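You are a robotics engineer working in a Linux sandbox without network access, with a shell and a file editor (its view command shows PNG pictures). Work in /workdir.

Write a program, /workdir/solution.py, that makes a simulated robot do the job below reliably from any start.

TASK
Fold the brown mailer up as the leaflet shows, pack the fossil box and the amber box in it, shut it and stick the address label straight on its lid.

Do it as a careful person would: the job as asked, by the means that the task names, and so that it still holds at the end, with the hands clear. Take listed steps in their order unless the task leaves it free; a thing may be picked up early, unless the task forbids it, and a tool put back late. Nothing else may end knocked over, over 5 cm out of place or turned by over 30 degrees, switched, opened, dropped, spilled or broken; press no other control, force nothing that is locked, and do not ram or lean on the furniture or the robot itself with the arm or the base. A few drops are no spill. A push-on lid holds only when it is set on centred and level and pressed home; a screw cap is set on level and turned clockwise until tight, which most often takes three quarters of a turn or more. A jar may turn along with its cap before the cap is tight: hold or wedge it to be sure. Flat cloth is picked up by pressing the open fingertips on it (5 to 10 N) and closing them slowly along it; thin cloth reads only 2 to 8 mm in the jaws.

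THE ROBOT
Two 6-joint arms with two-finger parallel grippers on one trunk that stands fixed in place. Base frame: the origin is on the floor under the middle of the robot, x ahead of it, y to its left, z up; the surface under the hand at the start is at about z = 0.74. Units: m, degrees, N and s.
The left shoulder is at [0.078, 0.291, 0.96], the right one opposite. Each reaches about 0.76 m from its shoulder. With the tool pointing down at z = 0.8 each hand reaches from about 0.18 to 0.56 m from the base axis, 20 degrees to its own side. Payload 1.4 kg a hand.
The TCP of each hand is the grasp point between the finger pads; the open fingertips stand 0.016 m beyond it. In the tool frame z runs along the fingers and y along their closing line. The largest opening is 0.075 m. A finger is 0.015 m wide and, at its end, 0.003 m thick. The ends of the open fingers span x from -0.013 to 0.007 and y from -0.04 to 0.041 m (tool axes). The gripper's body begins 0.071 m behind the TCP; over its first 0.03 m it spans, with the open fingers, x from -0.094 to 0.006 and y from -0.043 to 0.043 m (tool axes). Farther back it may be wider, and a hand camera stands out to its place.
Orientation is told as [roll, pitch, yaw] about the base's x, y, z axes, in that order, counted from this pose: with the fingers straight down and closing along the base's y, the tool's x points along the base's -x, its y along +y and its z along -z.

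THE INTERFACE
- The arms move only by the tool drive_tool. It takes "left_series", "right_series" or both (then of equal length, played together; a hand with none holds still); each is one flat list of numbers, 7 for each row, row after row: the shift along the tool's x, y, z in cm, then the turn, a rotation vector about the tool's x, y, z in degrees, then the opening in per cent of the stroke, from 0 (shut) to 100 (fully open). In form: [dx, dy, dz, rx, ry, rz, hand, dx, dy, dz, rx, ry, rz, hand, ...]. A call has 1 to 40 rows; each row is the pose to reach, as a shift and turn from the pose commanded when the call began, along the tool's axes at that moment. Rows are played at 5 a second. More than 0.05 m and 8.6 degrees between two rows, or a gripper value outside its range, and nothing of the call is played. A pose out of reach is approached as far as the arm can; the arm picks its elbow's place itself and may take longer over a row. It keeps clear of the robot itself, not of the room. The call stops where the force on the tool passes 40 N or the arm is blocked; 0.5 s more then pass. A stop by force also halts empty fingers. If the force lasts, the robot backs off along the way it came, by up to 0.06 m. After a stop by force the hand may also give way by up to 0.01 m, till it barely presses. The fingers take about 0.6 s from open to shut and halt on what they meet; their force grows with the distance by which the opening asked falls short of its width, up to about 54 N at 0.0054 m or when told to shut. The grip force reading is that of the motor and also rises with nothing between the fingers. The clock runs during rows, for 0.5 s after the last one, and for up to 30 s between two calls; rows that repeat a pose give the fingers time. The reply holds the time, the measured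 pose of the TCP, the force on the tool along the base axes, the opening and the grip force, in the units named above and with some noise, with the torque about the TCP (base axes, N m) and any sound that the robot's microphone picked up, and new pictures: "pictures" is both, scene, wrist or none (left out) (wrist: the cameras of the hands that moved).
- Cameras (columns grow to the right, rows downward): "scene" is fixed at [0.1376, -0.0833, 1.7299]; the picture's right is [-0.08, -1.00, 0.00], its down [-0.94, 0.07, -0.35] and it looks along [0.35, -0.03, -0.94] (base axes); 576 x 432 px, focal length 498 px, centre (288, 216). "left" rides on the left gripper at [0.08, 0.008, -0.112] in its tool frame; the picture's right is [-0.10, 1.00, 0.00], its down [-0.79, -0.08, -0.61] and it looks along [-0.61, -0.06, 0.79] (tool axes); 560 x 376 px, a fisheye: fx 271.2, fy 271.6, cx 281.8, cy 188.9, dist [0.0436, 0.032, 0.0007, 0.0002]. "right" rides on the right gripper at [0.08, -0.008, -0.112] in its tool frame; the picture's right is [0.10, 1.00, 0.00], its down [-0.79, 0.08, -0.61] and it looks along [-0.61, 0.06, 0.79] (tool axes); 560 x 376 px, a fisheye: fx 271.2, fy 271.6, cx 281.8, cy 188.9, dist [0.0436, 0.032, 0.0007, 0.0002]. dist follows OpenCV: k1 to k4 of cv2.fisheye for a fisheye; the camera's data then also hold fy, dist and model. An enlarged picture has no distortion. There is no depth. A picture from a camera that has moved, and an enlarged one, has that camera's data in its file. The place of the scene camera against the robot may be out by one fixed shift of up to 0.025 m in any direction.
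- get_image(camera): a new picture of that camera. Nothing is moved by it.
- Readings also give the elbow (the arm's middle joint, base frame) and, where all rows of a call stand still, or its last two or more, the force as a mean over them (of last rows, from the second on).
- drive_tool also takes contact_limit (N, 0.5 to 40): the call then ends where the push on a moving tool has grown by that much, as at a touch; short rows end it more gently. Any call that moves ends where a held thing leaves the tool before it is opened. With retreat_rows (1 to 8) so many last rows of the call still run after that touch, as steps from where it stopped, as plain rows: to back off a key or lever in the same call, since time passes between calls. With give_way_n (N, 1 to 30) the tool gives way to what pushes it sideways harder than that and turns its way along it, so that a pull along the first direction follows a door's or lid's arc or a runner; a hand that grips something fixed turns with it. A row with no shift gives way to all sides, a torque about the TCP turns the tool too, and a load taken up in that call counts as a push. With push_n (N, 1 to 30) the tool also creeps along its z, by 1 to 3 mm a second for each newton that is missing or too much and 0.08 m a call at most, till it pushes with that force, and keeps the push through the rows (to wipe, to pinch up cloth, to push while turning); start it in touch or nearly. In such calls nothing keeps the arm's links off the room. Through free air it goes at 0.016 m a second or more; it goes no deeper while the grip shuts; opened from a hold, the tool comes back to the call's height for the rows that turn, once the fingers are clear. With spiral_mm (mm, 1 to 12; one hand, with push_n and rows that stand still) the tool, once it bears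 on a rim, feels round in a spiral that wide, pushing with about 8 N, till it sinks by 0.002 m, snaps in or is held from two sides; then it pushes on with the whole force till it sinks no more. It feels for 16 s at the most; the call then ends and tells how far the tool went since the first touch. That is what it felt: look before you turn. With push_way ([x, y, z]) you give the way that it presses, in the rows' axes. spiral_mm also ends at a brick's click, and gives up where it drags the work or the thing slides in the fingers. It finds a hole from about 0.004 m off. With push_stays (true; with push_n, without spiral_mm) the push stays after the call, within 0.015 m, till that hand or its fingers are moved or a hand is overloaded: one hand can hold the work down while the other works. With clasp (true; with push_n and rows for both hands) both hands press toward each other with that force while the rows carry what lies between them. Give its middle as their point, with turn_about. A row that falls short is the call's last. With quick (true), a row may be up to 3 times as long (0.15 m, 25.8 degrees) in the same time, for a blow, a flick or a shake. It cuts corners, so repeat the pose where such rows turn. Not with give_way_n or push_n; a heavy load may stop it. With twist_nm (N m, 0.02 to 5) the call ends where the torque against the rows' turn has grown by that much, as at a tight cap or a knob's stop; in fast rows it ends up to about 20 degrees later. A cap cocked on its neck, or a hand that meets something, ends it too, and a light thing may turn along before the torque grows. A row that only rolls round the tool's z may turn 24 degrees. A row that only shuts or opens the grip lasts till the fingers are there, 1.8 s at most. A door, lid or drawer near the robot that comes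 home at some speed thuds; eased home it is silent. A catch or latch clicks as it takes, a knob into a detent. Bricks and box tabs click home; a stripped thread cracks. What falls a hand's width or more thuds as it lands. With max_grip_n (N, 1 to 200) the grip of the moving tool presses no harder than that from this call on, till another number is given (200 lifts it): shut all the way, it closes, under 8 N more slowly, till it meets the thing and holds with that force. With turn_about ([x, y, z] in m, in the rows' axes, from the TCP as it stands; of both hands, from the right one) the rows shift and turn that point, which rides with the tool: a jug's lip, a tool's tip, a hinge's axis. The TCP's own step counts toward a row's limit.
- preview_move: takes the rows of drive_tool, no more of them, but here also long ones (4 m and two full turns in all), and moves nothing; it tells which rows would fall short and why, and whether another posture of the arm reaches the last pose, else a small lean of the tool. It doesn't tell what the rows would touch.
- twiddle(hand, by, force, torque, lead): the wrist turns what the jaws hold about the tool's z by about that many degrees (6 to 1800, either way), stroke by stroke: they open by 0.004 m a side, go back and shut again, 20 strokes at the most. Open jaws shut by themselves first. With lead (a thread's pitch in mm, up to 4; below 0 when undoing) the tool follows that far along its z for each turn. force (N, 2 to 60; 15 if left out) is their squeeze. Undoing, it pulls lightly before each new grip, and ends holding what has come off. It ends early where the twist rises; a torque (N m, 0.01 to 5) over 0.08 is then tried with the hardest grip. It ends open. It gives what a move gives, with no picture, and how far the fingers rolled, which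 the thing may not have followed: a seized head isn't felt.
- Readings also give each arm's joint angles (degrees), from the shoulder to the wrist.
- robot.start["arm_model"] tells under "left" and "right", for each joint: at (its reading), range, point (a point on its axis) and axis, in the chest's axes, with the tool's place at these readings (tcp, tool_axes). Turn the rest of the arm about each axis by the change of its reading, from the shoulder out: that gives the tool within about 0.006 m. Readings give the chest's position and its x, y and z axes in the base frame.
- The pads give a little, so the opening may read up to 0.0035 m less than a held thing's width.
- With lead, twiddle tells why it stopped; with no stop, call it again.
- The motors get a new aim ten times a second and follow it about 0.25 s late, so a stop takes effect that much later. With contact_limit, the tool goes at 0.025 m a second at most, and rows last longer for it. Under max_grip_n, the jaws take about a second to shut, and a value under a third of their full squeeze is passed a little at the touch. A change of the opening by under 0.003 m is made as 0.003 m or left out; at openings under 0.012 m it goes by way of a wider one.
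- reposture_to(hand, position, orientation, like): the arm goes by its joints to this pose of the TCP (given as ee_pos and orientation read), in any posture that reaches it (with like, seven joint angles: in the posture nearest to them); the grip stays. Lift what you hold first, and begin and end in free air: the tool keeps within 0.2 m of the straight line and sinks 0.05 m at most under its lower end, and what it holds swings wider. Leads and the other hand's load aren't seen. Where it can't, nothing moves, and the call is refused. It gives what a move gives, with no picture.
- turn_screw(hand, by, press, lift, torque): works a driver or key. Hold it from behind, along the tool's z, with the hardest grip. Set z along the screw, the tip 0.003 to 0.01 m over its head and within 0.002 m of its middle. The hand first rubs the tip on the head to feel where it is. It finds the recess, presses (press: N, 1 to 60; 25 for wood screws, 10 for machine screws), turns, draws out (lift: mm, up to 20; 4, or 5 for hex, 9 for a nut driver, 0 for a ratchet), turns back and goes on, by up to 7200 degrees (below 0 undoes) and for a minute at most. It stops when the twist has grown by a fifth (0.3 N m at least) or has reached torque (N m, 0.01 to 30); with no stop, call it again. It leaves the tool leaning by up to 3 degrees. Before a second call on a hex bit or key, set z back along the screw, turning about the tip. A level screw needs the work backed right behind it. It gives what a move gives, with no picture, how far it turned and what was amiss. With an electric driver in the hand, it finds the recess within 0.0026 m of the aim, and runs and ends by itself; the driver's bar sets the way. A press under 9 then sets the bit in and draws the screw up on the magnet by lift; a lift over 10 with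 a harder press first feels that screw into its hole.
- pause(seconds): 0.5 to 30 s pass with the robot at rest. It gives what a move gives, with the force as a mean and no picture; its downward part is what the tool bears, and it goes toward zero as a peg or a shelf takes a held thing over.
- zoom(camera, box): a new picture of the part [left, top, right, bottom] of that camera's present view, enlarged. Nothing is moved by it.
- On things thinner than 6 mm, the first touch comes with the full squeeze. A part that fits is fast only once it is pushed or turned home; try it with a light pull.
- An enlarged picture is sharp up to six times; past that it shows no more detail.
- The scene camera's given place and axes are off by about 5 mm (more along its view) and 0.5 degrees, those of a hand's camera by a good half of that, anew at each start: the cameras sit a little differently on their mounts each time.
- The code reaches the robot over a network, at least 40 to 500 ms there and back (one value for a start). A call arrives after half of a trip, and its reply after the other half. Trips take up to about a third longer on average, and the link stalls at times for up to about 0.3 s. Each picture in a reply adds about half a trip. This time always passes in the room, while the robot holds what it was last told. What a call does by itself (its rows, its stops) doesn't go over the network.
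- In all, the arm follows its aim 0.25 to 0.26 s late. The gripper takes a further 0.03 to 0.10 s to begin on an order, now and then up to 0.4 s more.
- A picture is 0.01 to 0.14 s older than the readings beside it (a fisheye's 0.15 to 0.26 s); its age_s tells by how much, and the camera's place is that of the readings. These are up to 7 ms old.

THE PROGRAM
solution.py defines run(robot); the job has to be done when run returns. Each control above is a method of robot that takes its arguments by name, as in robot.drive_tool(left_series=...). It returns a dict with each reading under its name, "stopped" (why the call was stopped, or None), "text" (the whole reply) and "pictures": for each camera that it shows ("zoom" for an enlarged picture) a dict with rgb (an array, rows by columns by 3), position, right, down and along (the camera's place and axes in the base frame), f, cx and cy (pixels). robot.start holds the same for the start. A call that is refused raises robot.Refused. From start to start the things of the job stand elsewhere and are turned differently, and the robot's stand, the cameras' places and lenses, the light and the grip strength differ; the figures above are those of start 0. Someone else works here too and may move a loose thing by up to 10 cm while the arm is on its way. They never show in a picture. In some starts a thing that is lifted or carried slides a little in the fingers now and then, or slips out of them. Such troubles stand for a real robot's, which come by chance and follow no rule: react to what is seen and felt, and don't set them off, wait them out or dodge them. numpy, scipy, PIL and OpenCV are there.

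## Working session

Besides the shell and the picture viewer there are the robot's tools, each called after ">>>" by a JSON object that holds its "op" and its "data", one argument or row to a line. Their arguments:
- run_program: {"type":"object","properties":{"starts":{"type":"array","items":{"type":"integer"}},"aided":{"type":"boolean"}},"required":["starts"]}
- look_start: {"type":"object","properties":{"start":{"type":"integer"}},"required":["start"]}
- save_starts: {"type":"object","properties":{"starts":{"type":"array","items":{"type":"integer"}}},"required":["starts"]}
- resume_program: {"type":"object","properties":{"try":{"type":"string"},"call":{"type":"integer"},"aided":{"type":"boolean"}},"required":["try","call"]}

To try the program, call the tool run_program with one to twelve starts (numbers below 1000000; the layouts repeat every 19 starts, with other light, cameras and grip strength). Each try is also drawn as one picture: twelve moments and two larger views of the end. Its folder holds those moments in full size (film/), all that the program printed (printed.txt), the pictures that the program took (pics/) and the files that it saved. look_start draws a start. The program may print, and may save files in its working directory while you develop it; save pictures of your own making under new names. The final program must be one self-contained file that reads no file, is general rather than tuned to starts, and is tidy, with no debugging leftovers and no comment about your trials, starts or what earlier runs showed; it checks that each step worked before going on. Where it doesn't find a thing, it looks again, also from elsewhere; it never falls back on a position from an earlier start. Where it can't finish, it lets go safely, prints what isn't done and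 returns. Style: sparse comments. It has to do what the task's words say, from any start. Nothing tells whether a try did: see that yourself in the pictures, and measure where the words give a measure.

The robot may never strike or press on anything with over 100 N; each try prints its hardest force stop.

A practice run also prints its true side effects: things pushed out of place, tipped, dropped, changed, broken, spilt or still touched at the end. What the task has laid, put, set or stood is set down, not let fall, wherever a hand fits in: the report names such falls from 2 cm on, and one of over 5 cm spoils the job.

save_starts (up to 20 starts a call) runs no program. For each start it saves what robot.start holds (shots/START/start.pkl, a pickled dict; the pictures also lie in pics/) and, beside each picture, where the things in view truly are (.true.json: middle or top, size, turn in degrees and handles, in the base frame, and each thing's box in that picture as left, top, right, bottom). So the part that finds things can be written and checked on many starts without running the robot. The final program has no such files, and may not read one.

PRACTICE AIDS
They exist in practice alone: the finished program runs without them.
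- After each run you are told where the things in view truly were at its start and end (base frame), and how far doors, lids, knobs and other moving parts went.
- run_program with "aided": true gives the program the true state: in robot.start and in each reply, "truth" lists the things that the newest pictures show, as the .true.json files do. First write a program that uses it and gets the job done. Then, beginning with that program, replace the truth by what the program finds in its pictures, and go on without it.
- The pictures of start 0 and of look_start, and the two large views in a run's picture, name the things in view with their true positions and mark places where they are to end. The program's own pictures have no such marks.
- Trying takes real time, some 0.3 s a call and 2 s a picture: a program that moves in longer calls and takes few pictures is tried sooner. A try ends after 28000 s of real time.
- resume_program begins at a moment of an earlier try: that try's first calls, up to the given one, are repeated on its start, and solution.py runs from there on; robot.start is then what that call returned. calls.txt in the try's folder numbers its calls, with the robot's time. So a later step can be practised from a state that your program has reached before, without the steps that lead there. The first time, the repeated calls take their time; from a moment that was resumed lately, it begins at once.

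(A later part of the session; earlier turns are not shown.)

```bash
cd /workdir && ls && wc -l vis.py core.py job.py dev.py && cat job.py
```

```text
core.py
dev.py
dry.py
ed.py
flt.sh
job.py
lg.sh
log.txt
mk.py
mk.sh
mont.py
old
pics
runs
shots
show.sh
solution.py
start0
sum.sh
tmp
vis.py
  293 vis.py
  264 core.py
  387 job.py
   82 dev.py
 1026 total
class Unfinished(Exception):
    """A part of the job could not be done."""
def table(*rows):
    T=np.array(rows,float);return lambda a:[np.interp(a,T[:,0],c) for c in T.T[1:]]
def sight(b,h,thing=None):
    if not(b.look(h,thing) or b.look(h,thing)):raise Trouble(f'the {thing or "mailer"} is not where it was')
def find_mailer(b):
    cam=b.picture('scene');score,x,y,yaw=spot_mailer(cam,b.scene(),b.ang,b.x[:2])
    if norm([x,y,2*yaw]-b.x[:3]*[1,1,2/rad(1)])>18 and score>.4:b.assume(0,[x,y,rad(yaw)],[5,5,.05])
    b.doubt(5);return b.survey()
def beside(h): return(GRID[...,0]>200)&(GRID[...,0]<720)&(abs(GRID[...,1]-h*215)<325)
def find(b,thing):
    """Looks for a thing with the scene camera, with the arms out of its way."""
    b.aside()
    for _ in range(3):
        score,x,y,yaw=spot_thing(b.picture('scene'),b.scene(),thing,beside(RIGHT if thing==LABEL else LEFT));b.expect_thing(x,y,rad(yaw),FOOT[thing])
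        if score>.3 and b.survey(thing)>.4:return True
def holds_box(b): return b.A[LEFT].goal.g==0 and b.A[LEFT].w>38
def withdraw(b,h):
    w=b.now(h).slack()
    with suppress(Trouble):b.move(h,[w,w if h==LEFT and holds_box(b) else w.but(g=max(w.g,25))],hold=2)
    with suppress(Trouble):b.aside(h)
def recover(b):
    """Takes the hands that hold nothing away and finds the mailer again."""
    for h in HAND:
        if h not in b.holding:withdraw(b,h)
    b.doubt(4)
    if not(b.holding and b.survey()):b.holding.clear();b.aside();find_mailer(b)
def attempt(b,what,step,done=lambda:True,tries=3):
    """Does a step until its check holds."""
    for _ in range(tries):
        try:
            step()
            if done():return
        except Trouble as trouble:print(f'{what}: {trouble}');recover(b)
    raise Unfinished(what)
def look_round(b):
    b.aside();b.x[:3]=370,0,0;cam=b.picture('scene');_,x,y,yaw=spot_mailer(cam,b.scene(),b.ang,b.x[:2]);b.assume(0,[x,y,rad(yaw)],[25,25,.1])
    if not b.survey():raise Trouble('the mailer is not to be seen')
    stand=inv(b.M)@frame(Rz(np.clip(yaw,-10,10)),[np.clip(x,340,400),np.clip(y,-70,70),TABLE])
    for k,(p,o) in enumerate((((0,140,110),(-40,5,0)),((60,150,70),(-10,15,-20)))):
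        views={h:W(h,p,o,75).moved(stand) for h in HAND};b.go({h:w if k else b.arc(h,w) for h,w in views.items()},free=.5)
        for h in HAND:
            if not k:b.check_mount(h)
            sight(b,h)
    C=b.scene();spot=lambda found:frame(Rz(found[3]),[*found[1:3],TABLE]);one,two=(np.array(spot_thing(cam,C,n,beside(LEFT))[1:3]) for n in(FOSSIL,AMBER))
    tray=spot([0,*(one+two)/2,np.degrees(np.arctan2(*(one-two)[::-1]))]);feeder=spot(spot_thing(cam,C,LABEL,beside(RIGHT)));board=spot(spot_board(cam,C))@frame(Ry(15))
    b.obstacles=[block(tray,(-105,105),(-55,55),(-50,22)),block(feeder,(-14,105),(-60,60),(-50,75)),block(feeder,(-38,0),(-50,50),(70,78)),block(board,(0,200),(-210,210),(-50,330))];b.edge=spot_edge(cam,C)
def slide(b,goal,press=6):
    """Drags the mailer by a fingertip of each hand."""
    shift=lambda t:inv(b.M)@frame(Rv(UP*(b.x[2]+(goal[2]-b.x[2])*t)),[*(b.x[:2]+(goal[:2]-b.x[:2])*t),TABLE])
    spots=[((X,120),(yaw,pitch,roll)) for X in(-20,0,25) for yaw,pitch,roll in((-90,12,0),(-90,20,-12),(-60,25,0),(-45,40,0))]
    level=LID*('lid' in b.fixed)
    if level:spots=[((0,60),(0,pitch,-30)) for pitch in(0,25)]
    elif b.ang['back']<5:spots+=[((85,60),(-90,25,-12))]
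    elif b.ang['back']>40:spots=[spot for spot in spots if spot[0][0]<0 and not spot[1][2]]
    worth=lambda h,p,o:ease(b,h,[W(h,[*p,level+z],o).moved(shift(t)) for z in(0,60) for t in(0,1)],b.obstacles)
    grips={h:max(spots,key=lambda spot:worth(h,*spot)) for h in HAND};at=lambda h,z,F=0:W(h,[*grips[h][0],level+z],grips[h][1],F=(0,0,-F))
    b.go({h:b.arc(h,[at(h,110).but([-20,h*50,0]),at(h,50)]) for h in HAND})
    for h in HAND:sight(b,h)
    b.go({h:at(h,14) for h in HAND},free=1);b.go({h:at(h,2,press) for h in HAND},step=4);drag=.55*press
    for _ in range(4):
        local={h:b.tip(h) for h in HAND};paths={}
        for h in HAND:
            way=[at(h,2,press).but(p=[*local[h][:2],level+2]).moved(shift(t)) for t in np.linspace(0,1,5)];speed=np.gradient([w.p for w in way],axis=0)
            paths[h]=[w.but(F=w.F+drag*v/max(norm(v),2)) for w,v in zip(way,speed)]
        b.go(paths,step=12);drag=min(drag+.6,.8*press);one,two=(app(b.M,b.tip(h)) for h in HAND);heading=lambda v:np.arctan2(*-v[:2]*[1,-1])
        b.x[2]=heading(one-two)-heading(local[LEFT]-local[RIGHT]);b.x[:2]=((one+two)/2-Rv(UP*b.x[2])@(local[LEFT]+local[RIGHT])/2)[:2];b.doubt(7)
        seen=[b.look(h) for h in HAND]
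        if not all(seen) or norm((goal-b.x[:3])*[1,1,120])<7 or max(norm((b.tip(h)-at(h,2).p)*[1,1.3,0]) for h in HAND)>28:break
    here={h:at(h,2).but(p=b.tip(h)) for h in HAND};b.go({h:[w.but(F=-UP*3),w.but(UP*15)] for h,w in here.items()});b.aside();b.doubt(3);find_mailer(b)
def carry(b,h,goal):
    """Drags the mailer by its pinched front wall."""
    w=b.now(h);light=w.but(F=-UP*2);b.move(h,light);b.x[:3]=goal;b.move(h,light,step=12);b.move(h,w,hold=3);b.doubt(7);b.survey();b.look(h);b.move(h,w.but(p=[*b.tip(h)[:2],w.p[2]]))
def comfort_here(b,steps): return comfort(b,steps,b.x[None,:3])[0]
def settle(b,steps,later=(),enough=20):
    """Brings the mailer to where the hands can do these steps."""
    for _ in range(4):
        if comfort_here(b,steps)>enough and(not later or comfort_here(b,later)>5):return
        standing='front' in b.fixed and 'lid' not in b.fixed
        if standing and not b.holding:take_front(b,max(HAND,key=lambda h:comfort_here(b,do(take_front,h))))
        goal=best_place(b,steps,later)[1];later=();enough=min(enough,14)
        if norm((goal-b.x[:3])*[1,1,120])<10:return
        if standing:carry(b,*b.holding,goal)
        else:slide(b,goal)
def make_room(b,steps,later=()): attempt(b,'moving the mailer',lambda:settle(b,steps,later))
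def work(b,what,step,h,done=lambda:True,tries=3): attempt(b,what,lambda:(settle(b,do(step,h),enough=3),step(b,h)),done,tries)
def press_down(b,h,where,p,o,F,g,pull=(0,0),aside=0):
    if b.holding.get(h)==where:return
    at=lambda z,F=(0,0,0):W(h,[*p[:2],p[2]+z],o,g,0,F)
    b.swing(h,[at(110).but([-50*aside,h*70*aside,0]),at(40)]);sight(b,h);b.move(h,at(17));b.move(h,at(2),step=6);b.bear(h,at(0,[*pull,-F]),where)
def lift_off(b,h,z):
    w=b.now(h).slack();b.move(h,[w.but(UP*4),w.but(UP*z)]);b.holding.pop(h,None)
class Flap:
    """A free edge of a panel, lifted to bend a crease of yield moment M; the creases in give bend along elastically."""
    def __init__(s,b,h,panel,point,normal,hinge,M,yaw,give={},held='base'):
        vars(s).update(b=b,h=h,panel=next(iter(named(LEFT,**{panel:0}))),p=np.array([*point,CARD/2]),n=np.array([*normal,0.]),hinge=hinge,M=M,yaw=yaw,give=give,held=held)
        s.way=-np.sign(s.n@Rz(yaw)[:,1]);s.g=30;s.off=np.zeros(3);s.flat=unit(s.n);s.before={k:b.angle(h,k) for k in give};s.note()
    def note(s): s.rest=max(s.b.angle(s.h,s.hinge),0);s.most=max(14,s.rest/.45+10)
    def measure(s,rest):
        s.b.expect(8,s.h,**{s.hinge:rest});s.b.look(s.h);s.b.survey();s.note()
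    def load(s,a): return np.clip((a-s.rest)/(s.most-s.rest),0,1)
    def frame(s,a,more=0):
        T=fold(named(LEFT,**{s.hinge:a+more},**{k:s.before[k]+v*s.load(a) for k,v in s.give.items()}));return inv(T[s.held])@T[s.panel]
    def edge(s,a): return app(s.frame(a),s.p)+s.off
    def lever(s,a,inset=0): return app(s.frame(a,1)-s.frame(a),s.p-inset*s.n)/rad(1)
    def finger(s,p,lean,pitch,F=(0,0,0)): return W(s.h,p,(s.yaw,pitch,s.way*lean),s.g,-s.way,np.array(F))
    def at(s,a,lean,pitch,inset=0,N=0,load=1):
        T=s.frame(a);F=-N*T[:3,:3]@s.n;v=s.lever(a,inset);F=F+T[:3,2]*(s.M*s.load(a)-F@v)/(T[:3,2]@v)
        return s.finger(app(T,s.p-inset*s.n)+s.off,lean,pitch,F*load+.2*N*UP)
    def flick(s,N,top,pitch,lean=8):
        """Catches the edge of a flat panel on a finger's pad and lifts it; tells whether it stayed on the pad."""
        b,h=s.b,s.h;e=s.p*[1,1,0];p=e+s.n*9;w=lambda p,F=(0,0,0):s.finger(p,lean,pitch,F)
        b.swing(h,[w(p+UP*90-s.n*30),w(p+UP*35)]);sight(b,h);b.move(h,w(p+UP*12),step=4,free=1);b.move(h,w(p-UP),step=3);e=e+UP*b.tip(h)[2]
        b.move(h,[w(e+s.n*9,-UP),w(e,-s.n*2-UP)],step=2,hold=1);b.move(h,[w(e,-s.n*2-UP*4.5),w(e,-s.n*N-UP*4)],step=2);s.off=(b.tip(h)*[1,h,1]-s.p)*[1,1,0]
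        b.move(h,[s.at(0,lean,pitch,0,N).but(UP*2)]+[s.at(a,lean,pitch,0,N) for a in(7,14,top)],step=24);held=b.force(h)*[1,h,1]@s.n<-1.8
        s.most,s.rest=top,.43*(top-10);back=s.rest+.2*(top-s.rest)
        b.move(h,[s.at(back,lean,pitch,0,2),s.at(back,lean,pitch,-14,0,0)],step=14);s.off*=0;s.measure(s.rest if held else 3);return held
    def loosen(s,*how):
        if not any(s.edge(s.rest)[2]>18 or s.flick(*how) and s.edge(s.rest)[2]>11 for _ in range(6)):raise Trouble('the edge does not come up')
    def lifting(s,a,N,tilt,depth):
        lean,pitch=tilt(a)[:2];v=s.lever(a);shut=s.g==0
        up=rad(np.clip(lean-18*shut+14,0,90-np.degrees(np.arctan2(-v@s.flat,v[2]))));d=UP*np.sin(up)-s.flat*np.cos(up)
        return s.finger(s.edge(a)-UP*depth-s.flat*(depth*np.tan(rad(lean))-shut*(3+.3*depth)),lean,pitch,d*max(N,s.M*s.load(a)/(d@v)))
    def under(s,N,tilt,top,depth=14,step=7):
        """Gets a finger under the raised edge and lifts it to the angle top."""
        b,h,a0=s.b,s.h,s.rest;beside=lambda z:s.finger(s.edge(s.rest)+s.flat*12+UP*z,*tilt(s.rest)[:2])
        if norm(b.now(h).p-beside(30).p)>70:b.swing(h,beside(70));sight(b,h)
        b.move(h,beside(28));sight(b,h);s.note();a0=s.rest;first=min(depth,s.edge(a0)[2]-7)
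        b.move(h,beside(6),step=6,free=1);b.move(h,beside(-first),step=6);b.move(h,[s.lifting(a0,N*.6,tilt,first),s.lifting(a0,N,tilt,first)],step=4)
        b.expect(max(4,(top-a0)/4),h,**{s.hinge:max(a0,.5*(top-10))})
        b.move(h,[s.lifting(a0+(top-a0)*t,N,tilt,first+(depth-first)*t) for t in(.08,.2,.4,.6,.8,1)],step=step)
    def let_down(s,tilt,top,keep):
        s.most,s.rest=top,max(s.rest,keep*(top-10));s.b.move(s.h,[s.lifting(a,.3,tilt,14) for a in np.linspace(top,s.rest,4)[1:]],step=14)
        s.b.move(s.h,s.b.now(s.h).slack().but(s.n*[16,16*s.h,0]))
def wing(b,h,hinge,yaw,give,held='base'): return Flap(b,h,'wing',(200.5,98.4),(.947,.321),hinge,320,yaw,give,held)
def crease_back(b,h):
    press_down(b,-h,'base',(0,-5,3),(-90,30,0),15,30,(3,-1));f=wing(b,h,'back',-64,dict(lid=13,wing=10));tilt=table((0,18,15),(50,15,35))
    f.loosen(4,32,12);f.under(1.5,tilt,58,step=14);f.let_down(tilt,58,.45);f.measure(f.rest)
def crease_front(b,h):
    """Holds the front wall down and lifts all the rest by a wing."""
    press_down(b,-h,'front wall',(-65,15,3),(-90,14,0),15,0,(2,-1));f=wing(b,h,'front',-80,dict(back=25,lid=7,wing=5),'front');tilt=table((0,12,20),(14,22,30),(42,12,30))
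    def held(front,back,g=0):
        T=fold({'front':front,'back':back,'lid':6});p=app(inv(T['front'])@T['wingL'],f.p-18*f.n);x,_,z=p+[54,0,0]
        return W(h,p,(-90,30,front+back-84),g,0,np.array([-z,0,x])*320/(x*x+z*z))
    f.under(1,tilt,f.most,18,14);start=f.most,f.before['back']+25;b.move(h,held(*start,6),step=8);b.move(h,held(*start),hold=3);b.check_pinch(h)
    b.expect(6,front=10);b.move(h,[held(30,41),held(43,36)],step=10);b.wait(8);b.move(h,held(38,36).on(h).but(g=30),step=10);f.let_down(tilt,43,.5);lift_off(b,-h,60)
    b.expect(5,front=15,back=b.ang['back']);b.expect(8,h,wing=5);b.look(-h);b.look(h);b.survey()
def hold_side(b,h): press_down(b,h,'side',(-15,186,3),(0,0,0),22,30)
def raise_back(b,h):
    hold_side(b,-h);f=wing(b,h,'back',-85,dict(lid=13,wing=10));f.g=0
    tilt=table((20,18,25,14),(55,18,43,14),(85,15,45,14),(100,15,45,42),(135,0,40,42));f.under(1.5,tilt,max(65,f.rest+8),step=14);f.give=dict(lid=9,wing=5);extra=0;b.expect(20,back=55)
    for angles in((80,88),(100,112),(124,134)):
        path=[f.at(a,*tilt(a)) for a in angles];b.move(h,[w.but(F=w.F+extra) for w in path],step=10);extra=.7*(b.force(h)-path[-1].F)*[1,1,0]
    b.wait(25);f.most,f.rest=135,77
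    b.move(h,[f.at(a,*tilt(a)) for a in np.linspace(135,f.rest,5)[1:]]+[f.at(f.rest-12,*tilt(f.rest)[:2],inset) for inset in(14,-25)],step=14)
    b.move(h,b.now(h).but([0,h*80,0]));b.expect(20,back=75);b.expect(8,h,wing=b.angle(h,'wing'));b.aside(h);b.survey()
def press_back(b,h):
    hold_side(b,-h);tilt=table((60,-36,-50),(75,-24,-46),(100,-10,-40),(125,0,-25),(145,-5,-12))
    def at(a,F=0,off=0,down=0):
        T=fold({'back':a})['back'];return W(h,app(T,[101,66,-6-off]),(0,*tilt(a)),F=T[:3,2]*F-UP*down)
    way_in=lambda w:[w.but([-30,h*130,110]),w.but([12,h*90,70]),w.but([6,h*30,22]),w]
    b.swing(h,way_in(at(b.ang['back'],0,9))[:2]);sight(b,h);a0=b.ang['back'];b.move(h,way_in(at(a0,0,9))[2:],step=15,free=1)
    b.move(h,[at(a,7*(a-a0)/(135-a0)) for a in np.linspace(a0,133,7)],step=9);reached=138
    for k in range(7):
        b.expect(5,back=max(138,reached));b.expect(8,earBL=-8,earBR=-8);b.survey();reached=b.ang['back'];b.expect(10,back=80)
        if reached>142.5:break
        b.move(h,at(138+k,7+k*.6,0,2+k*1.2),step=5,hold=5)
    b.wait(30);b.move(h,[at(a,7*(a-86)/54) for a in np.linspace(140,86,5)],step=12);b.move(h,way_in(at(81,0,9))[::-1],step=20)
    b.expect(8,back=86);b.expect(7,earBL=-9,earBR=-9);b.aside();b.survey()
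def raise_front(b,h):
    press_down(b,-h,'floor',(-3,50,3),(-90,38,0),15,42,(-2.5,0),1);f=Flap(b,h,'front',(-112.6,56),(-1,0),'front',320,-90)
    f.under(2,table((15,25,25),(55,22,35),(86,0,35)),86,18);grip=lambda z,pitch,g,F:W(h,(-54,58,z),(-90,pitch,0),g,-1,F)
    b.move(h,[grip(40,36,20,(5,0,0)),grip(10,36,20,(4.5,0,-3)),grip(10,36,8,(3,0,-3))],step=8);b.move(h,grip(10,36,0,(0,0,-3)),hold=3);b.check_pinch(h)
    w=b.now(-h).slack();b.move(-h,[w.but(UP*5),w.but([0,-h*60,70]),w.but([0,-h*140,110])]);b.aside(-h)
    b.bear(h,grip(7,30,0,(0,0,-17)),'front',hold=10);b.fix(front=90);b.doubt(4);b.survey()
def take_front(b,h):
    if b.holding.get(h)=='front':return
    at=lambda z,g,F=0:W(h,(-55,47+(z-36)*.4,z),(-90,35,0),g,0,(0,0,-F))
    b.swing(h,[at(130,44).but([-20,0,0]),at(85,44)]);sight(b,h);b.move(h,at(36,44),step=12,free=1);b.move(h,at(36,0),hold=3);b.check_pinch(h)
    b.bear(h,at(36,0,15),'front',hold=3);b.doubt(4);b.survey()
def let_go(b,h):
    if h not in b.holding:return
    w=b.now(h).slack();b.move(h,[w,w.but([-6,0,3],g=36)],hold=2);b.move(h,w.but([-6,h*30,70],g=36),step=12);b.aside(h)
def turn_ear(b,h,ear,wall,tilt,r,height,top,M=100):
    """Sweeps an ear or a wing round past its place and lets it spring back; wall gives its carrier's angle meanwhile."""
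    parent,_,pivot,outline=PANELS[ear+'L'];X=np.sign(outline[0][0])*(54+height)
    def at(a,load=1,off=0):
        T=fold({**b.ang,parent:wall(a),ear+'L':a})[ear+'L'];return W(h,app(T,[X,pivot+r-min(a,60)/6,-3-off]),tilt(a),F=T[:3,2]*M*load/r)
< truncated lines 218-219 >
...irst().but([0,h*25,30]),first()],step=20);rest=.6*(top-10);b.expect(30,h,**{ear:rest})
    b.move(h,[at(a0,0)]+[at(a) for a in np.linspace(max(14,a0+10),top,8)],step=7);b.insist(h);b.wait(8)
    b.move(h,[at(a,load) for a,load in zip(np.linspace(top,rest,4)[1:],(.6,.3,0))]+[at(rest,0,10)],step=12)
    w=b.now(h);b.move(h,[w.but([-10,h*25,40]),w.but([-25,h*50,100])])
    if parent not in b.fixed:b.expect(8,**{parent:wall(top)})
    b.look(h);b.expect(5,h,**{ear:b.angle(h,ear)});b.aside(h);b.survey()
def back_ear(b,h):
    free='back' not in b.fixed;wall=lambda a:np.interp(a,(0,14,60,125),(b.ang['back'],88,84,75) if free else(89,89,88,84))
    turn_ear(b,h,'earB',wall,table((0,15,12,-45),(45,15,15,-45),(90,0,42,-40),(150,-10,46,-27)),39,22,150 if free else 145)
def front_ear(b,h): turn_ear(b,h,'earF',lambda a:88,lambda a:(-90,38,0),38,28,126)
def nudge_back(b,h):
    at=lambda X,Y=106,Z=104,F=0:W(h,(X,Y,Z),(0,22,-35),F=(-F,0,0));X=86+120/np.tan(rad(b.ang['back']))
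    b.swing(h,[at(0,200,120),at(X,175,110),at(X)]);b.move(h,at(57,F=1),step=10);b.move(h,at(90),step=10);b.move(h,[at(95,175,110),at(0,200,120)])
    b.expect(8,back=84);b.aside(h);b.survey()
def U(a): return np.array([0,np.cos(rad(a)),np.sin(rad(a))])
SIDE=np.array([-5,85.6,1.4]);SIDE_PITCH=27
def lift_side(b,h):
    f=Flap(b,h,'inner',(-5,207.2),(0,1),'top',80,5,dict(outer=10,inner=13));f.loosen(3,45,8);f.yaw=0;f.under(1,table((15,25,10),(57,10,SIDE_PITCH)),57,18)
    held=lambda outer,psi,M,g=0,r=38:W(h,SIDE+59.1*U(outer)+6.8*U(psi-8)+r*U(psi),(0,SIDE_PITCH,psi-90),g,0,U(outer+90)*M/59)
    b.move(h,held(10,80,70,6),step=8);b.move(h,held(10,80,70),hold=3);b.check_pinch(h);b.expect(10,h,outer=40,top=20);b.expect(3,h,inner=1)
    b.move(h,[held(16,82,190),held(35,90,190),held(55,97,200),held(70,101,210),held(80,104,230)],step=8);b.wait(3)
    b.move(h,[held(60,85,100),held(40,65,0),held(40,65,0,24),held(40,65,0,24,85)],step=12);b.move(h,b.now(h).but(U(-25)*[1,45*h,45]))
    b.look(h);b.survey()
def roll_side(b,h):
    """Stands the outer wall up and turns the inner wall over it with the open fingers."""
    a0=b.angle(h,'outer');p0=b.angle(h,'top')+b.angle(h,'inner')
    def spot(outer,phi,r,off=0):
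        top=min(phi-min(8,(phi-p0)/4),95);corner=SIDE+59.1*U(outer);return corner,corner+6.8*U(outer+top)+(r-6.8)*U(outer+phi)+(2.5+off)*U(outer+phi-90)
    def push(outer,phi,r,off=0):
        corner,p=spot(outer,phi,r,off);F=np.linalg.solve([np.cross([1,0,0],p-c)[1:] for c in(SIDE,corner)],[200*(outer-a0)/(90-a0),80*min(1,(phi-p0)/28)])
        return W(h,p,(0,SIDE_PITCH,-42),44,-1,[0,*F])
    def turn(phi,r,F):
        back=np.array([SIDE[0],87.2,35]);d=spot(90,phi,r)[1]-back;return W(h,back,(0,SIDE_PITCH,-np.degrees(np.arctan2(d[2],-d[1]))),norm(d),1,[0,*F])
    def prop(outer,r,roll,off=0): return W(h,SIDE+r*U(outer)+(1.4+off)*U(outer-90),(0,SIDE_PITCH,roll),75,1,U(outer+90)*(outer-32)*3/r)
    if p0<55:
        b.move(h,[push(a0,p0,70,25),push(a0,p0,22,14)],step=15,free=1)
        b.move(h,[push(a0,p0,22),push((a0+90)/2,p0+11,23),push(89,52,25),push(90,68,26),push(90,82,28)],step=7)
    else:
        b.swing(h,prop(32,125,-60,8));sight(b,h);b.move(h,[prop(32,50,-60,8),prop(47,51,-59),prop(62,52,-58),prop(76,50,-55),prop(90,48,-52)],step=7)
    b.expect(6,h,outer=40,top=55,inner=45);b.move(h,[turn(95,28,(-3,-2.7)),turn(115,29,(-4,-3)),turn(135,30,(-4.5,-3)),turn(155,32,(-4.5,-3))],step=7)
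    if norm(b.tip(h)-b.now(h).p)>16:raise Trouble('the inner wall does not turn in')
def astride(h,z,g,F=(0,0,0),X=SIDE[0],Y=82.2,roll=0): return W(h,(X,Y,z),(0,SIDE_PITCH,roll),g,0,F)
def turn_down(b,h):
    at=partial(astride,h,Y=74,roll=4);b.move(h,[at(30,24,(0,-3,-6),Y=76),at(12,28,(0,-3,-11)),at(17,28,(0,-3,0))],step=4)
def lock_side(b,h):
    """Pinches both walls and pushes the inner one down until its tabs click into the floor."""
    at=partial(astride,h);push=27
    for z in(18,24):
        b.move(h,at(z,0,roll=4),hold=6,max_grip_n=200);b.check_pinch(h,7,20)
        if b.tip(h)[2]>36:raise Trouble('the fingers do not get astride the side wall')
        b.move(h,at(z,0),max_grip_n=15,hold=3)
        for grip in(15,13,11,9):
            try:b.move(h,at(12,0,(9,0,-push)),hold=7,max_grip_n=grip)
            except Trouble:push-=3
            if b.clicks>1:break
        b.move(h,at(7,0,(4,0,-20)),max_grip_n=200,hold=3);b.move(h,[at(9,0),at(12,26)],hold=2)
        if b.clicks:break
        b.move(h,at(24,26),step=4)
    b.move(h,at(84,26,X=-30),step=12);b.aside(h)
def close_side(b,h):
    if b.clicks:return
    if b.angle(h,'outer')<30 and b.angle(h,'top')+b.angle(h,'inner')<55:lift_side(b,h)
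    roll_side(b,h);turn_down(b,h);lock_side(b,h)
def side_steps(h): return [partial(step,h=h) for step in(back_ear,front_ear,close_side)]
def fold_side(b,h):
    name=HAND[h];b.clicks=0;make_room(b,side_steps(h))
    work(b,f'folding in the {name} back ear',back_ear,h,lambda:b.angle(h,'earB')>(72 if 'back' in b.fixed else 78))
    if b.ang['back']<82:work(b,'standing the back wall up',nudge_back,h,lambda:b.ang['back']>80)
    work(b,f'folding in the {name} front ear',front_ear,h,lambda:b.angle(h,'earF')>68)
    work(b,f'rolling the {name} side wall',close_side,h,lambda:b.clicks>0,4)
    b.fix(h,outer=89.6,top=82,inner=98,earF=90,earB=90,front=89.5,back=89.5);b.doubt(4);b.survey()
def box_grip(p,g=0,F=0,roll=0): return W(LEFT,p,(0,30,roll),g,0,(0,0,-F))
def in_mailer(b,thing): return(abs((inv(b.M)@b.place(thing))[:2,3])<(50,75)).all()
def take_box(b,thing):
    pick=lambda z,g,turn,roll:box_grip((-6,0,z),g,0,roll).moved(inv(b.M)@b.place(thing)@frame(Rz(turn)));width=SIZE[thing][1]
    how=max(product((0,180),(0,-10,10,-20,20)),key=lambda how:min(ease(b,LEFT,[pick(z,72,*how) for z in(7,80)]),24)-abs(how[1])/2)
    b.swing(LEFT,pick(80,72,*how));sight(b,LEFT,thing);b.move(LEFT,pick(40,72,*how),free=1);sight(b,LEFT,thing)
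    b.move(LEFT,pick(7,72,*how),step=12);b.put_back=b.A[LEFT].goal;b.move(LEFT,pick(7,0,*how),hold=4,max_grip_n=14);b.check_pinch(LEFT,width-6,width+4)
    b.move(LEFT,pick(25,0,*how),step=12);b.check_pinch(LEFT,width-6,width+4)
def put_box(b,thing=FOSSIL,Y=-28):
    """Sets the held box down in the mailer; tells whether it is then seen there."""
    width=SIZE[thing][1];held=partial(b.check_pinch,LEFT,width-6,width+4);at=lambda X,z,*grip:box_grip((X,Y,z),*grip)
    b.swing(LEFT,box_grip((-45,190,100)));held();b.move(LEFT,at(-20,90),free=1);held();sight(b,LEFT)
    b.move(LEFT,[at(-5,55),at(-3,14)],step=12);held();b.move(LEFT,at(-3,9,0,2),step=4,hold=2);b.move(LEFT,at(-3,9,width+5,1),hold=3,max_grip_n=200)
    b.move(LEFT,[box_grip(p,width+5) for p in((-5,Y*.85,40),(-25,Y*.7,90))],step=15)
    b.expect_thing(*app(b.M,(3,Y,0))[:2],b.x[2],TABLE+CARD);seen=b.look(LEFT,thing);b.move(LEFT,box_grip((-45,190,110),width+5),step=15);b.aside();return seen
def pack(b,thing,Y):
    def step():
        if not holds_box(b):
            if not find(b,thing):raise Trouble(f'the {thing} is not to be seen')
            if in_mailer(b,thing):return
            take_box(b,thing)
        if(put_box(b,thing,Y) or find(b,thing)) and not in_mailer(b,thing):raise Trouble(f'the {thing} is not in the mailer')
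    attempt(b,f'packing the {thing}',step,tries=5)
def fold_wing(b,h):
    take_front(b,-h);lid=table((0,0),(14,10),(60,8),(90,2),(160,-4))
    turn_ear(b,h,'wing',lambda a:lid(a)[0],table((0,15,12,-45),(45,15,15,-45),(90,0,42,-40),(160,-10,56,-27)),40,121,160,80)
def bend_tuck(b,h,top=76,lean=42):
    take_front(b,-h);upright=fold({'back':90})['tuck']
    def at(a,g=0,out=0,M=0):
        w=W(h,app(upright,[244+out*np.cos(rad(lean)),48+out*np.sin(rad(lean)),CARD/2]),(-90,lean,0),g)
        return w.moved(fold({**b.ang,'tuck':a})['tuck']@inv(upright)).but(F=(M/103,0,0))
    a0=b.ang['tuck'];b.swing(h,[at(a0,44,70).but([-40,h*70,0]),at(a0,44,50)]);sight(b,h);b.move(h,at(a0,44),step=12,free=1);b.move(h,at(a0),hold=3);b.check_pinch(h);rest=.6*(top-10);b.expect(12,tuck=rest)
    b.move(h,[at(a,M=170) for a in np.linspace(max(a0,14),top,4)]);b.wait(6)
    b.move(h,[at(rest),at(rest,30),at(rest,30,50)],step=15);b.expect(3,lid=0);b.look(h);b.aside(h);b.survey()
def shut(b,h,Y=24,r=35):
    """Takes the corner of lid and tuck flap between the fingers, leads the flap in, and presses the lid down."""
    def spots(lid,tuck,off=0):
        T=fold({**b.ang,'lid':lid,'tuck':tuck});return app(T['tuck'],[216+r,Y,-off]),app(T['lid'],[216-r,Y,0]),app(T['lid'],[(112.9,Y,0),(216,Y,0)])
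    def hand(p,tilt,g,side,F):
        w=W(h,p,(-90,25,0),g,side,F);R=Ry(-tilt)@w.R;return w.but(-2.5*R[:,2],R=R)
    def press(lid,tuck,tilt,g,moments=(0,0),off=0):
        p,_,hinges=spots(lid,tuck,off);Fx,Fz=np.linalg.solve(np.cross([0,-1,0],p-hinges)[:,::2],moments);return hand(p,tilt,g,-1,(Fx,0,Fz))
    def grip(lid):
        front,rear,hinges=spots(lid,118);p=(front+rear)/2;d=rear-front;x,_,z=hinges[0]-p;down=min(4.5,200/x)
        return hand(p,np.degrees(np.arctan2(d[2],d[0])),norm(d),0,((200-down*x)/z,0,-down))
    home=lambda lid,tilt,g,F:hand(spots(lid,90)[1],tilt,g,1,(0,0,-F));clear=lambda off:press(b.ang['lid'],b.ang['tuck'],0,66,off=off)
    b.swing(h,[clear(12).but([-30,h*130,30]),clear(12).but(UP*30)]);b.expect(4,lid=b.ang['lid']);sight(b,h);b.move(h,clear(10),step=15,free=1)
    a0=b.ang['tuck'];lid=b.ang['lid']+12;first=[clear(0),press(lid,a0+10,0,66,(170,55))]
    b.move(h,first+[press(lid,a,(60-a)/3,66-(a-60)/5,(170,165*min(1,(a-a0)/(.8*a0+10)))) for a in np.linspace(a0+25,112,4)],step=6,hold=2)
    b.move(h,grip(lid),step=7,hold=3)
    if norm((b.tip(h)-b.now(h).p)[::2])>12:b.expect(15,tuck=50);raise Trouble('the tuck flap does not fold')
    b.move(h,[grip(a) for a in np.linspace(lid,66,5)[1:]],step=7)
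    b.move(h,[home(67,14,46,4.5),home(70,8,60,4.5),home(80,4,64,5),home(90,0,66,6)],step=7);b.move(h,home(90,0,66,14),hold=5);b.wait(10)
    b.expect(10,lid=88);b.expect(3,tuck=88);b.aside(h);b.doubt(6);b.survey()
def slope(a): return np.array([-np.cos(rad(a)),0,np.sin(rad(a))])
LID=61;ADDRESS=frame(p=(3,-20,LID));BAR=np.array([-12.5,0,0]);BITE=14
def label_grip(O,tilt): return lambda p,g=0:P(p,Ry(tilt)@np.c_[[0,1,0],UP,[1,0,0]],g,-1).moved(O)
def pinch_path(O,tilt):
    w=label_grip(O,tilt);at=lambda a:BAR+25*slope(a)-BITE*slope(tilt)
    peel=[w(BAR+[du,0,dz]+(25-BITE)*slope(tilt)) for du,dz in((1,12),(8,32),(16,56),(5,95))]
    return [w(at(0)+[-16,0,55],60),w(at(0)+[-16,0,-1],60)]+[w(at(tilt*k),60*(1-k)) for k in(0,.5,1)]+peel
def take_label(b):
    """Gets a finger under the label's free end, pinches it and peels it off."""
    if not find(b,LABEL):raise Trouble('the label is not to be seen')
    path=lambda tilt:pinch_path(inv(b.M)@b.place(LABEL),tilt);tilt=max(range(30,76,9),key=lambda t:ease(b,RIGHT,path(t),b.obstacles[1:2])-t*.4);b.swing(RIGHT,path(tilt)[0],free=1)
    for k in(1,2):sight(b,RIGHT,LABEL);b.move(RIGHT,path(tilt)[k],step=7,free=1)
    b.look(RIGHT,LABEL);b.move(RIGHT,path(tilt)[3:5],step=4,hold=3);b.move(RIGHT,path(tilt)[5:],step=10)
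def hold_lid(b): press_down(b,LEFT,'lid',(32,68,LID),(0,0,-42),12,0)
def lay_label(b,tilt=48):
    """Lays the label down from its far end, and draws the finger out from under it."""
    hold_lid(b);grip=label_grip(ADDRESS,tilt);at=lambda far,middle,z=0:grip([37.5,0,z]+25*slope(tilt*far)+25*slope(tilt*middle)+(25-BITE)*slope(tilt))
    b.swing(RIGHT,at(1,1,60),free=1);b.look(RIGHT);b.move(RIGHT,at(1,1,12),step=8,free=1);b.look(RIGHT);b.move(RIGHT,[at(1,1),at(.5,.67),at(0,.33),at(0,0)],step=4)
    w=at(0,0).but(g=14);b.move(RIGHT,w,hold=2);b.move(RIGHT,[w.but([-12,0,-3]),w.but([-28,0,0],F=(-3,0,0)),w.but([-40,0,25],F=(-3,0,0))],step=4);b.aside(RIGHT);b.aside(LEFT)
def label_on_lid(b):
    find_mailer(b);O=b.M@ADDRESS;b.expect_thing(*O[:2,3],b.x[2],O[2,3]);return b.survey(LABEL)>.4
def smooth_label(b):
    at=lambda u,z,F=0:W(RIGHT,(u,0,z),(0,20,0),40,0,(0,0,-F)).moved(ADDRESS);b.swing(RIGHT,at(25,50));sight(b,RIGHT)
    for u in(25,0,-25):b.move(RIGHT,[at(u,20),at(u,8)]);b.move(RIGHT,[at(u,0),at(u,0,5)],step=5,hold=2);lift_off(b,RIGHT,20)
    b.aside()
def do(step,*hands): return [partial(step,h=h) for h in hands]
def crease_steps(h): return do(crease_back,h)+do(crease_front,h)
def raise_steps(h): return do(raise_back,h)+do(press_back,h)
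def handier(b,steps,later=lambda h:(),bias=0): return max(HAND,key=lambda h:best_place(b,steps(h),steps(h)+list(later(h)))[0]+bias*h)
def survey_table(b): attempt(b,'finding the mailer',lambda:look_round(b))
def crease_walls(b):
    h=handier(b,crease_steps,raise_steps);make_room(b,crease_steps(h),crease_steps(h)+raise_steps(h))
    work(b,'creasing the back wall',crease_back,h,lambda:b.ang['back']>14)
    work(b,'creasing the front wall',crease_front,h,lambda:b.ang['front']>11,4);b.aside()
def stand_back(b):
    h=handier(b,raise_steps);make_room(b,raise_steps(h))
    work(b,'raising the back wall',raise_back,h,lambda:b.ang['back']>58)
    work(b,'setting the back wall',press_back,h,lambda:b.ang['back']>72)
def stand_front(b):
    both=lambda h:do(raise_front,h)+side_steps(-h);h=handier(b,lambda h:do(raise_front,h),both);make_room(b,do(raise_front,h),both(h))
    work(b,'raising the front wall',raise_front,h)
def first_side(b): fold_side(b,-next(iter(b.holding)))
def second_side(b):
    h,=b.holding;let_go(b,h);work(b,'holding the front wall',take_front,-h);fold_side(b,h)
def pack_boxes(b):
    make_room(b,[partial(put_box,Y=Y) for Y in(-28,31)])
    for h in HAND:let_go(b,h)
    b.doubt(4);b.survey();pack(b,FOSSIL,-28);fell_left=in_mailer(b,FOSSIL) and(inv(b.M)@b.place(FOSSIL))[1,3]>0;pack(b,AMBER,-35 if fell_left else 31);find_mailer(b)
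def fold_lid(b):
    for h in(RIGHT,LEFT):
        let_go(b,h);work(b,'holding the front wall',take_front,-h);make_room(b,do(fold_wing,h))
        work(b,f'folding the {HAND[h]} wing',fold_wing,h,lambda:b.angle(h,'wing')>78)
    make_room(b,do(bend_tuck,LEFT)+do(shut,LEFT)+[lambda b:(b.holding.clear(),lay_label(b))])
    work(b,'bending the tuck flap',bend_tuck,LEFT,lambda:b.ang['tuck']>25)
def shut_lid(b):
    let_go(b,RIGHT);b.doubt(4);b.survey();attempt(b,'shutting the lid',lambda:shut(b,LEFT),lambda:b.ang['lid']>86);b.fix(lid=91,tuck=88,wingL=92,wingR=92)
def label_lid(b):
    attempt(b,'sticking the label on',lambda:(settle(b,[lay_label],enough=8),take_label(b),lay_label(b)),lambda:label_on_lid(b),2)
    attempt(b,'pressing the label down',lambda:smooth_label(b))
STAGES=[survey_table,crease_walls,stand_back,stand_front,first_side,second_side,pack_boxes,fold_lid,shut_lid,label_lid]
def give_up(b):
    """Sets down a box that is still held, and takes both hands away."""
    b.holding.clear()
    if holds_box(b):
        with suppress(Trouble):w=b.put_back.moved(inv(b.M));b.swing(LEFT,[w.but(UP*60,g=0),w.but(UP*2,g=0),w],hold=3)
    for h in HAND:withdraw(b,h)
def run(robot):
    b=Rig(robot)
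    try:
        for stage in STAGES:stage(b)
    except(Unfinished,Trouble) as reason:
        print(f'Not done: {reason}, and what comes after it.');give_up(b)
```

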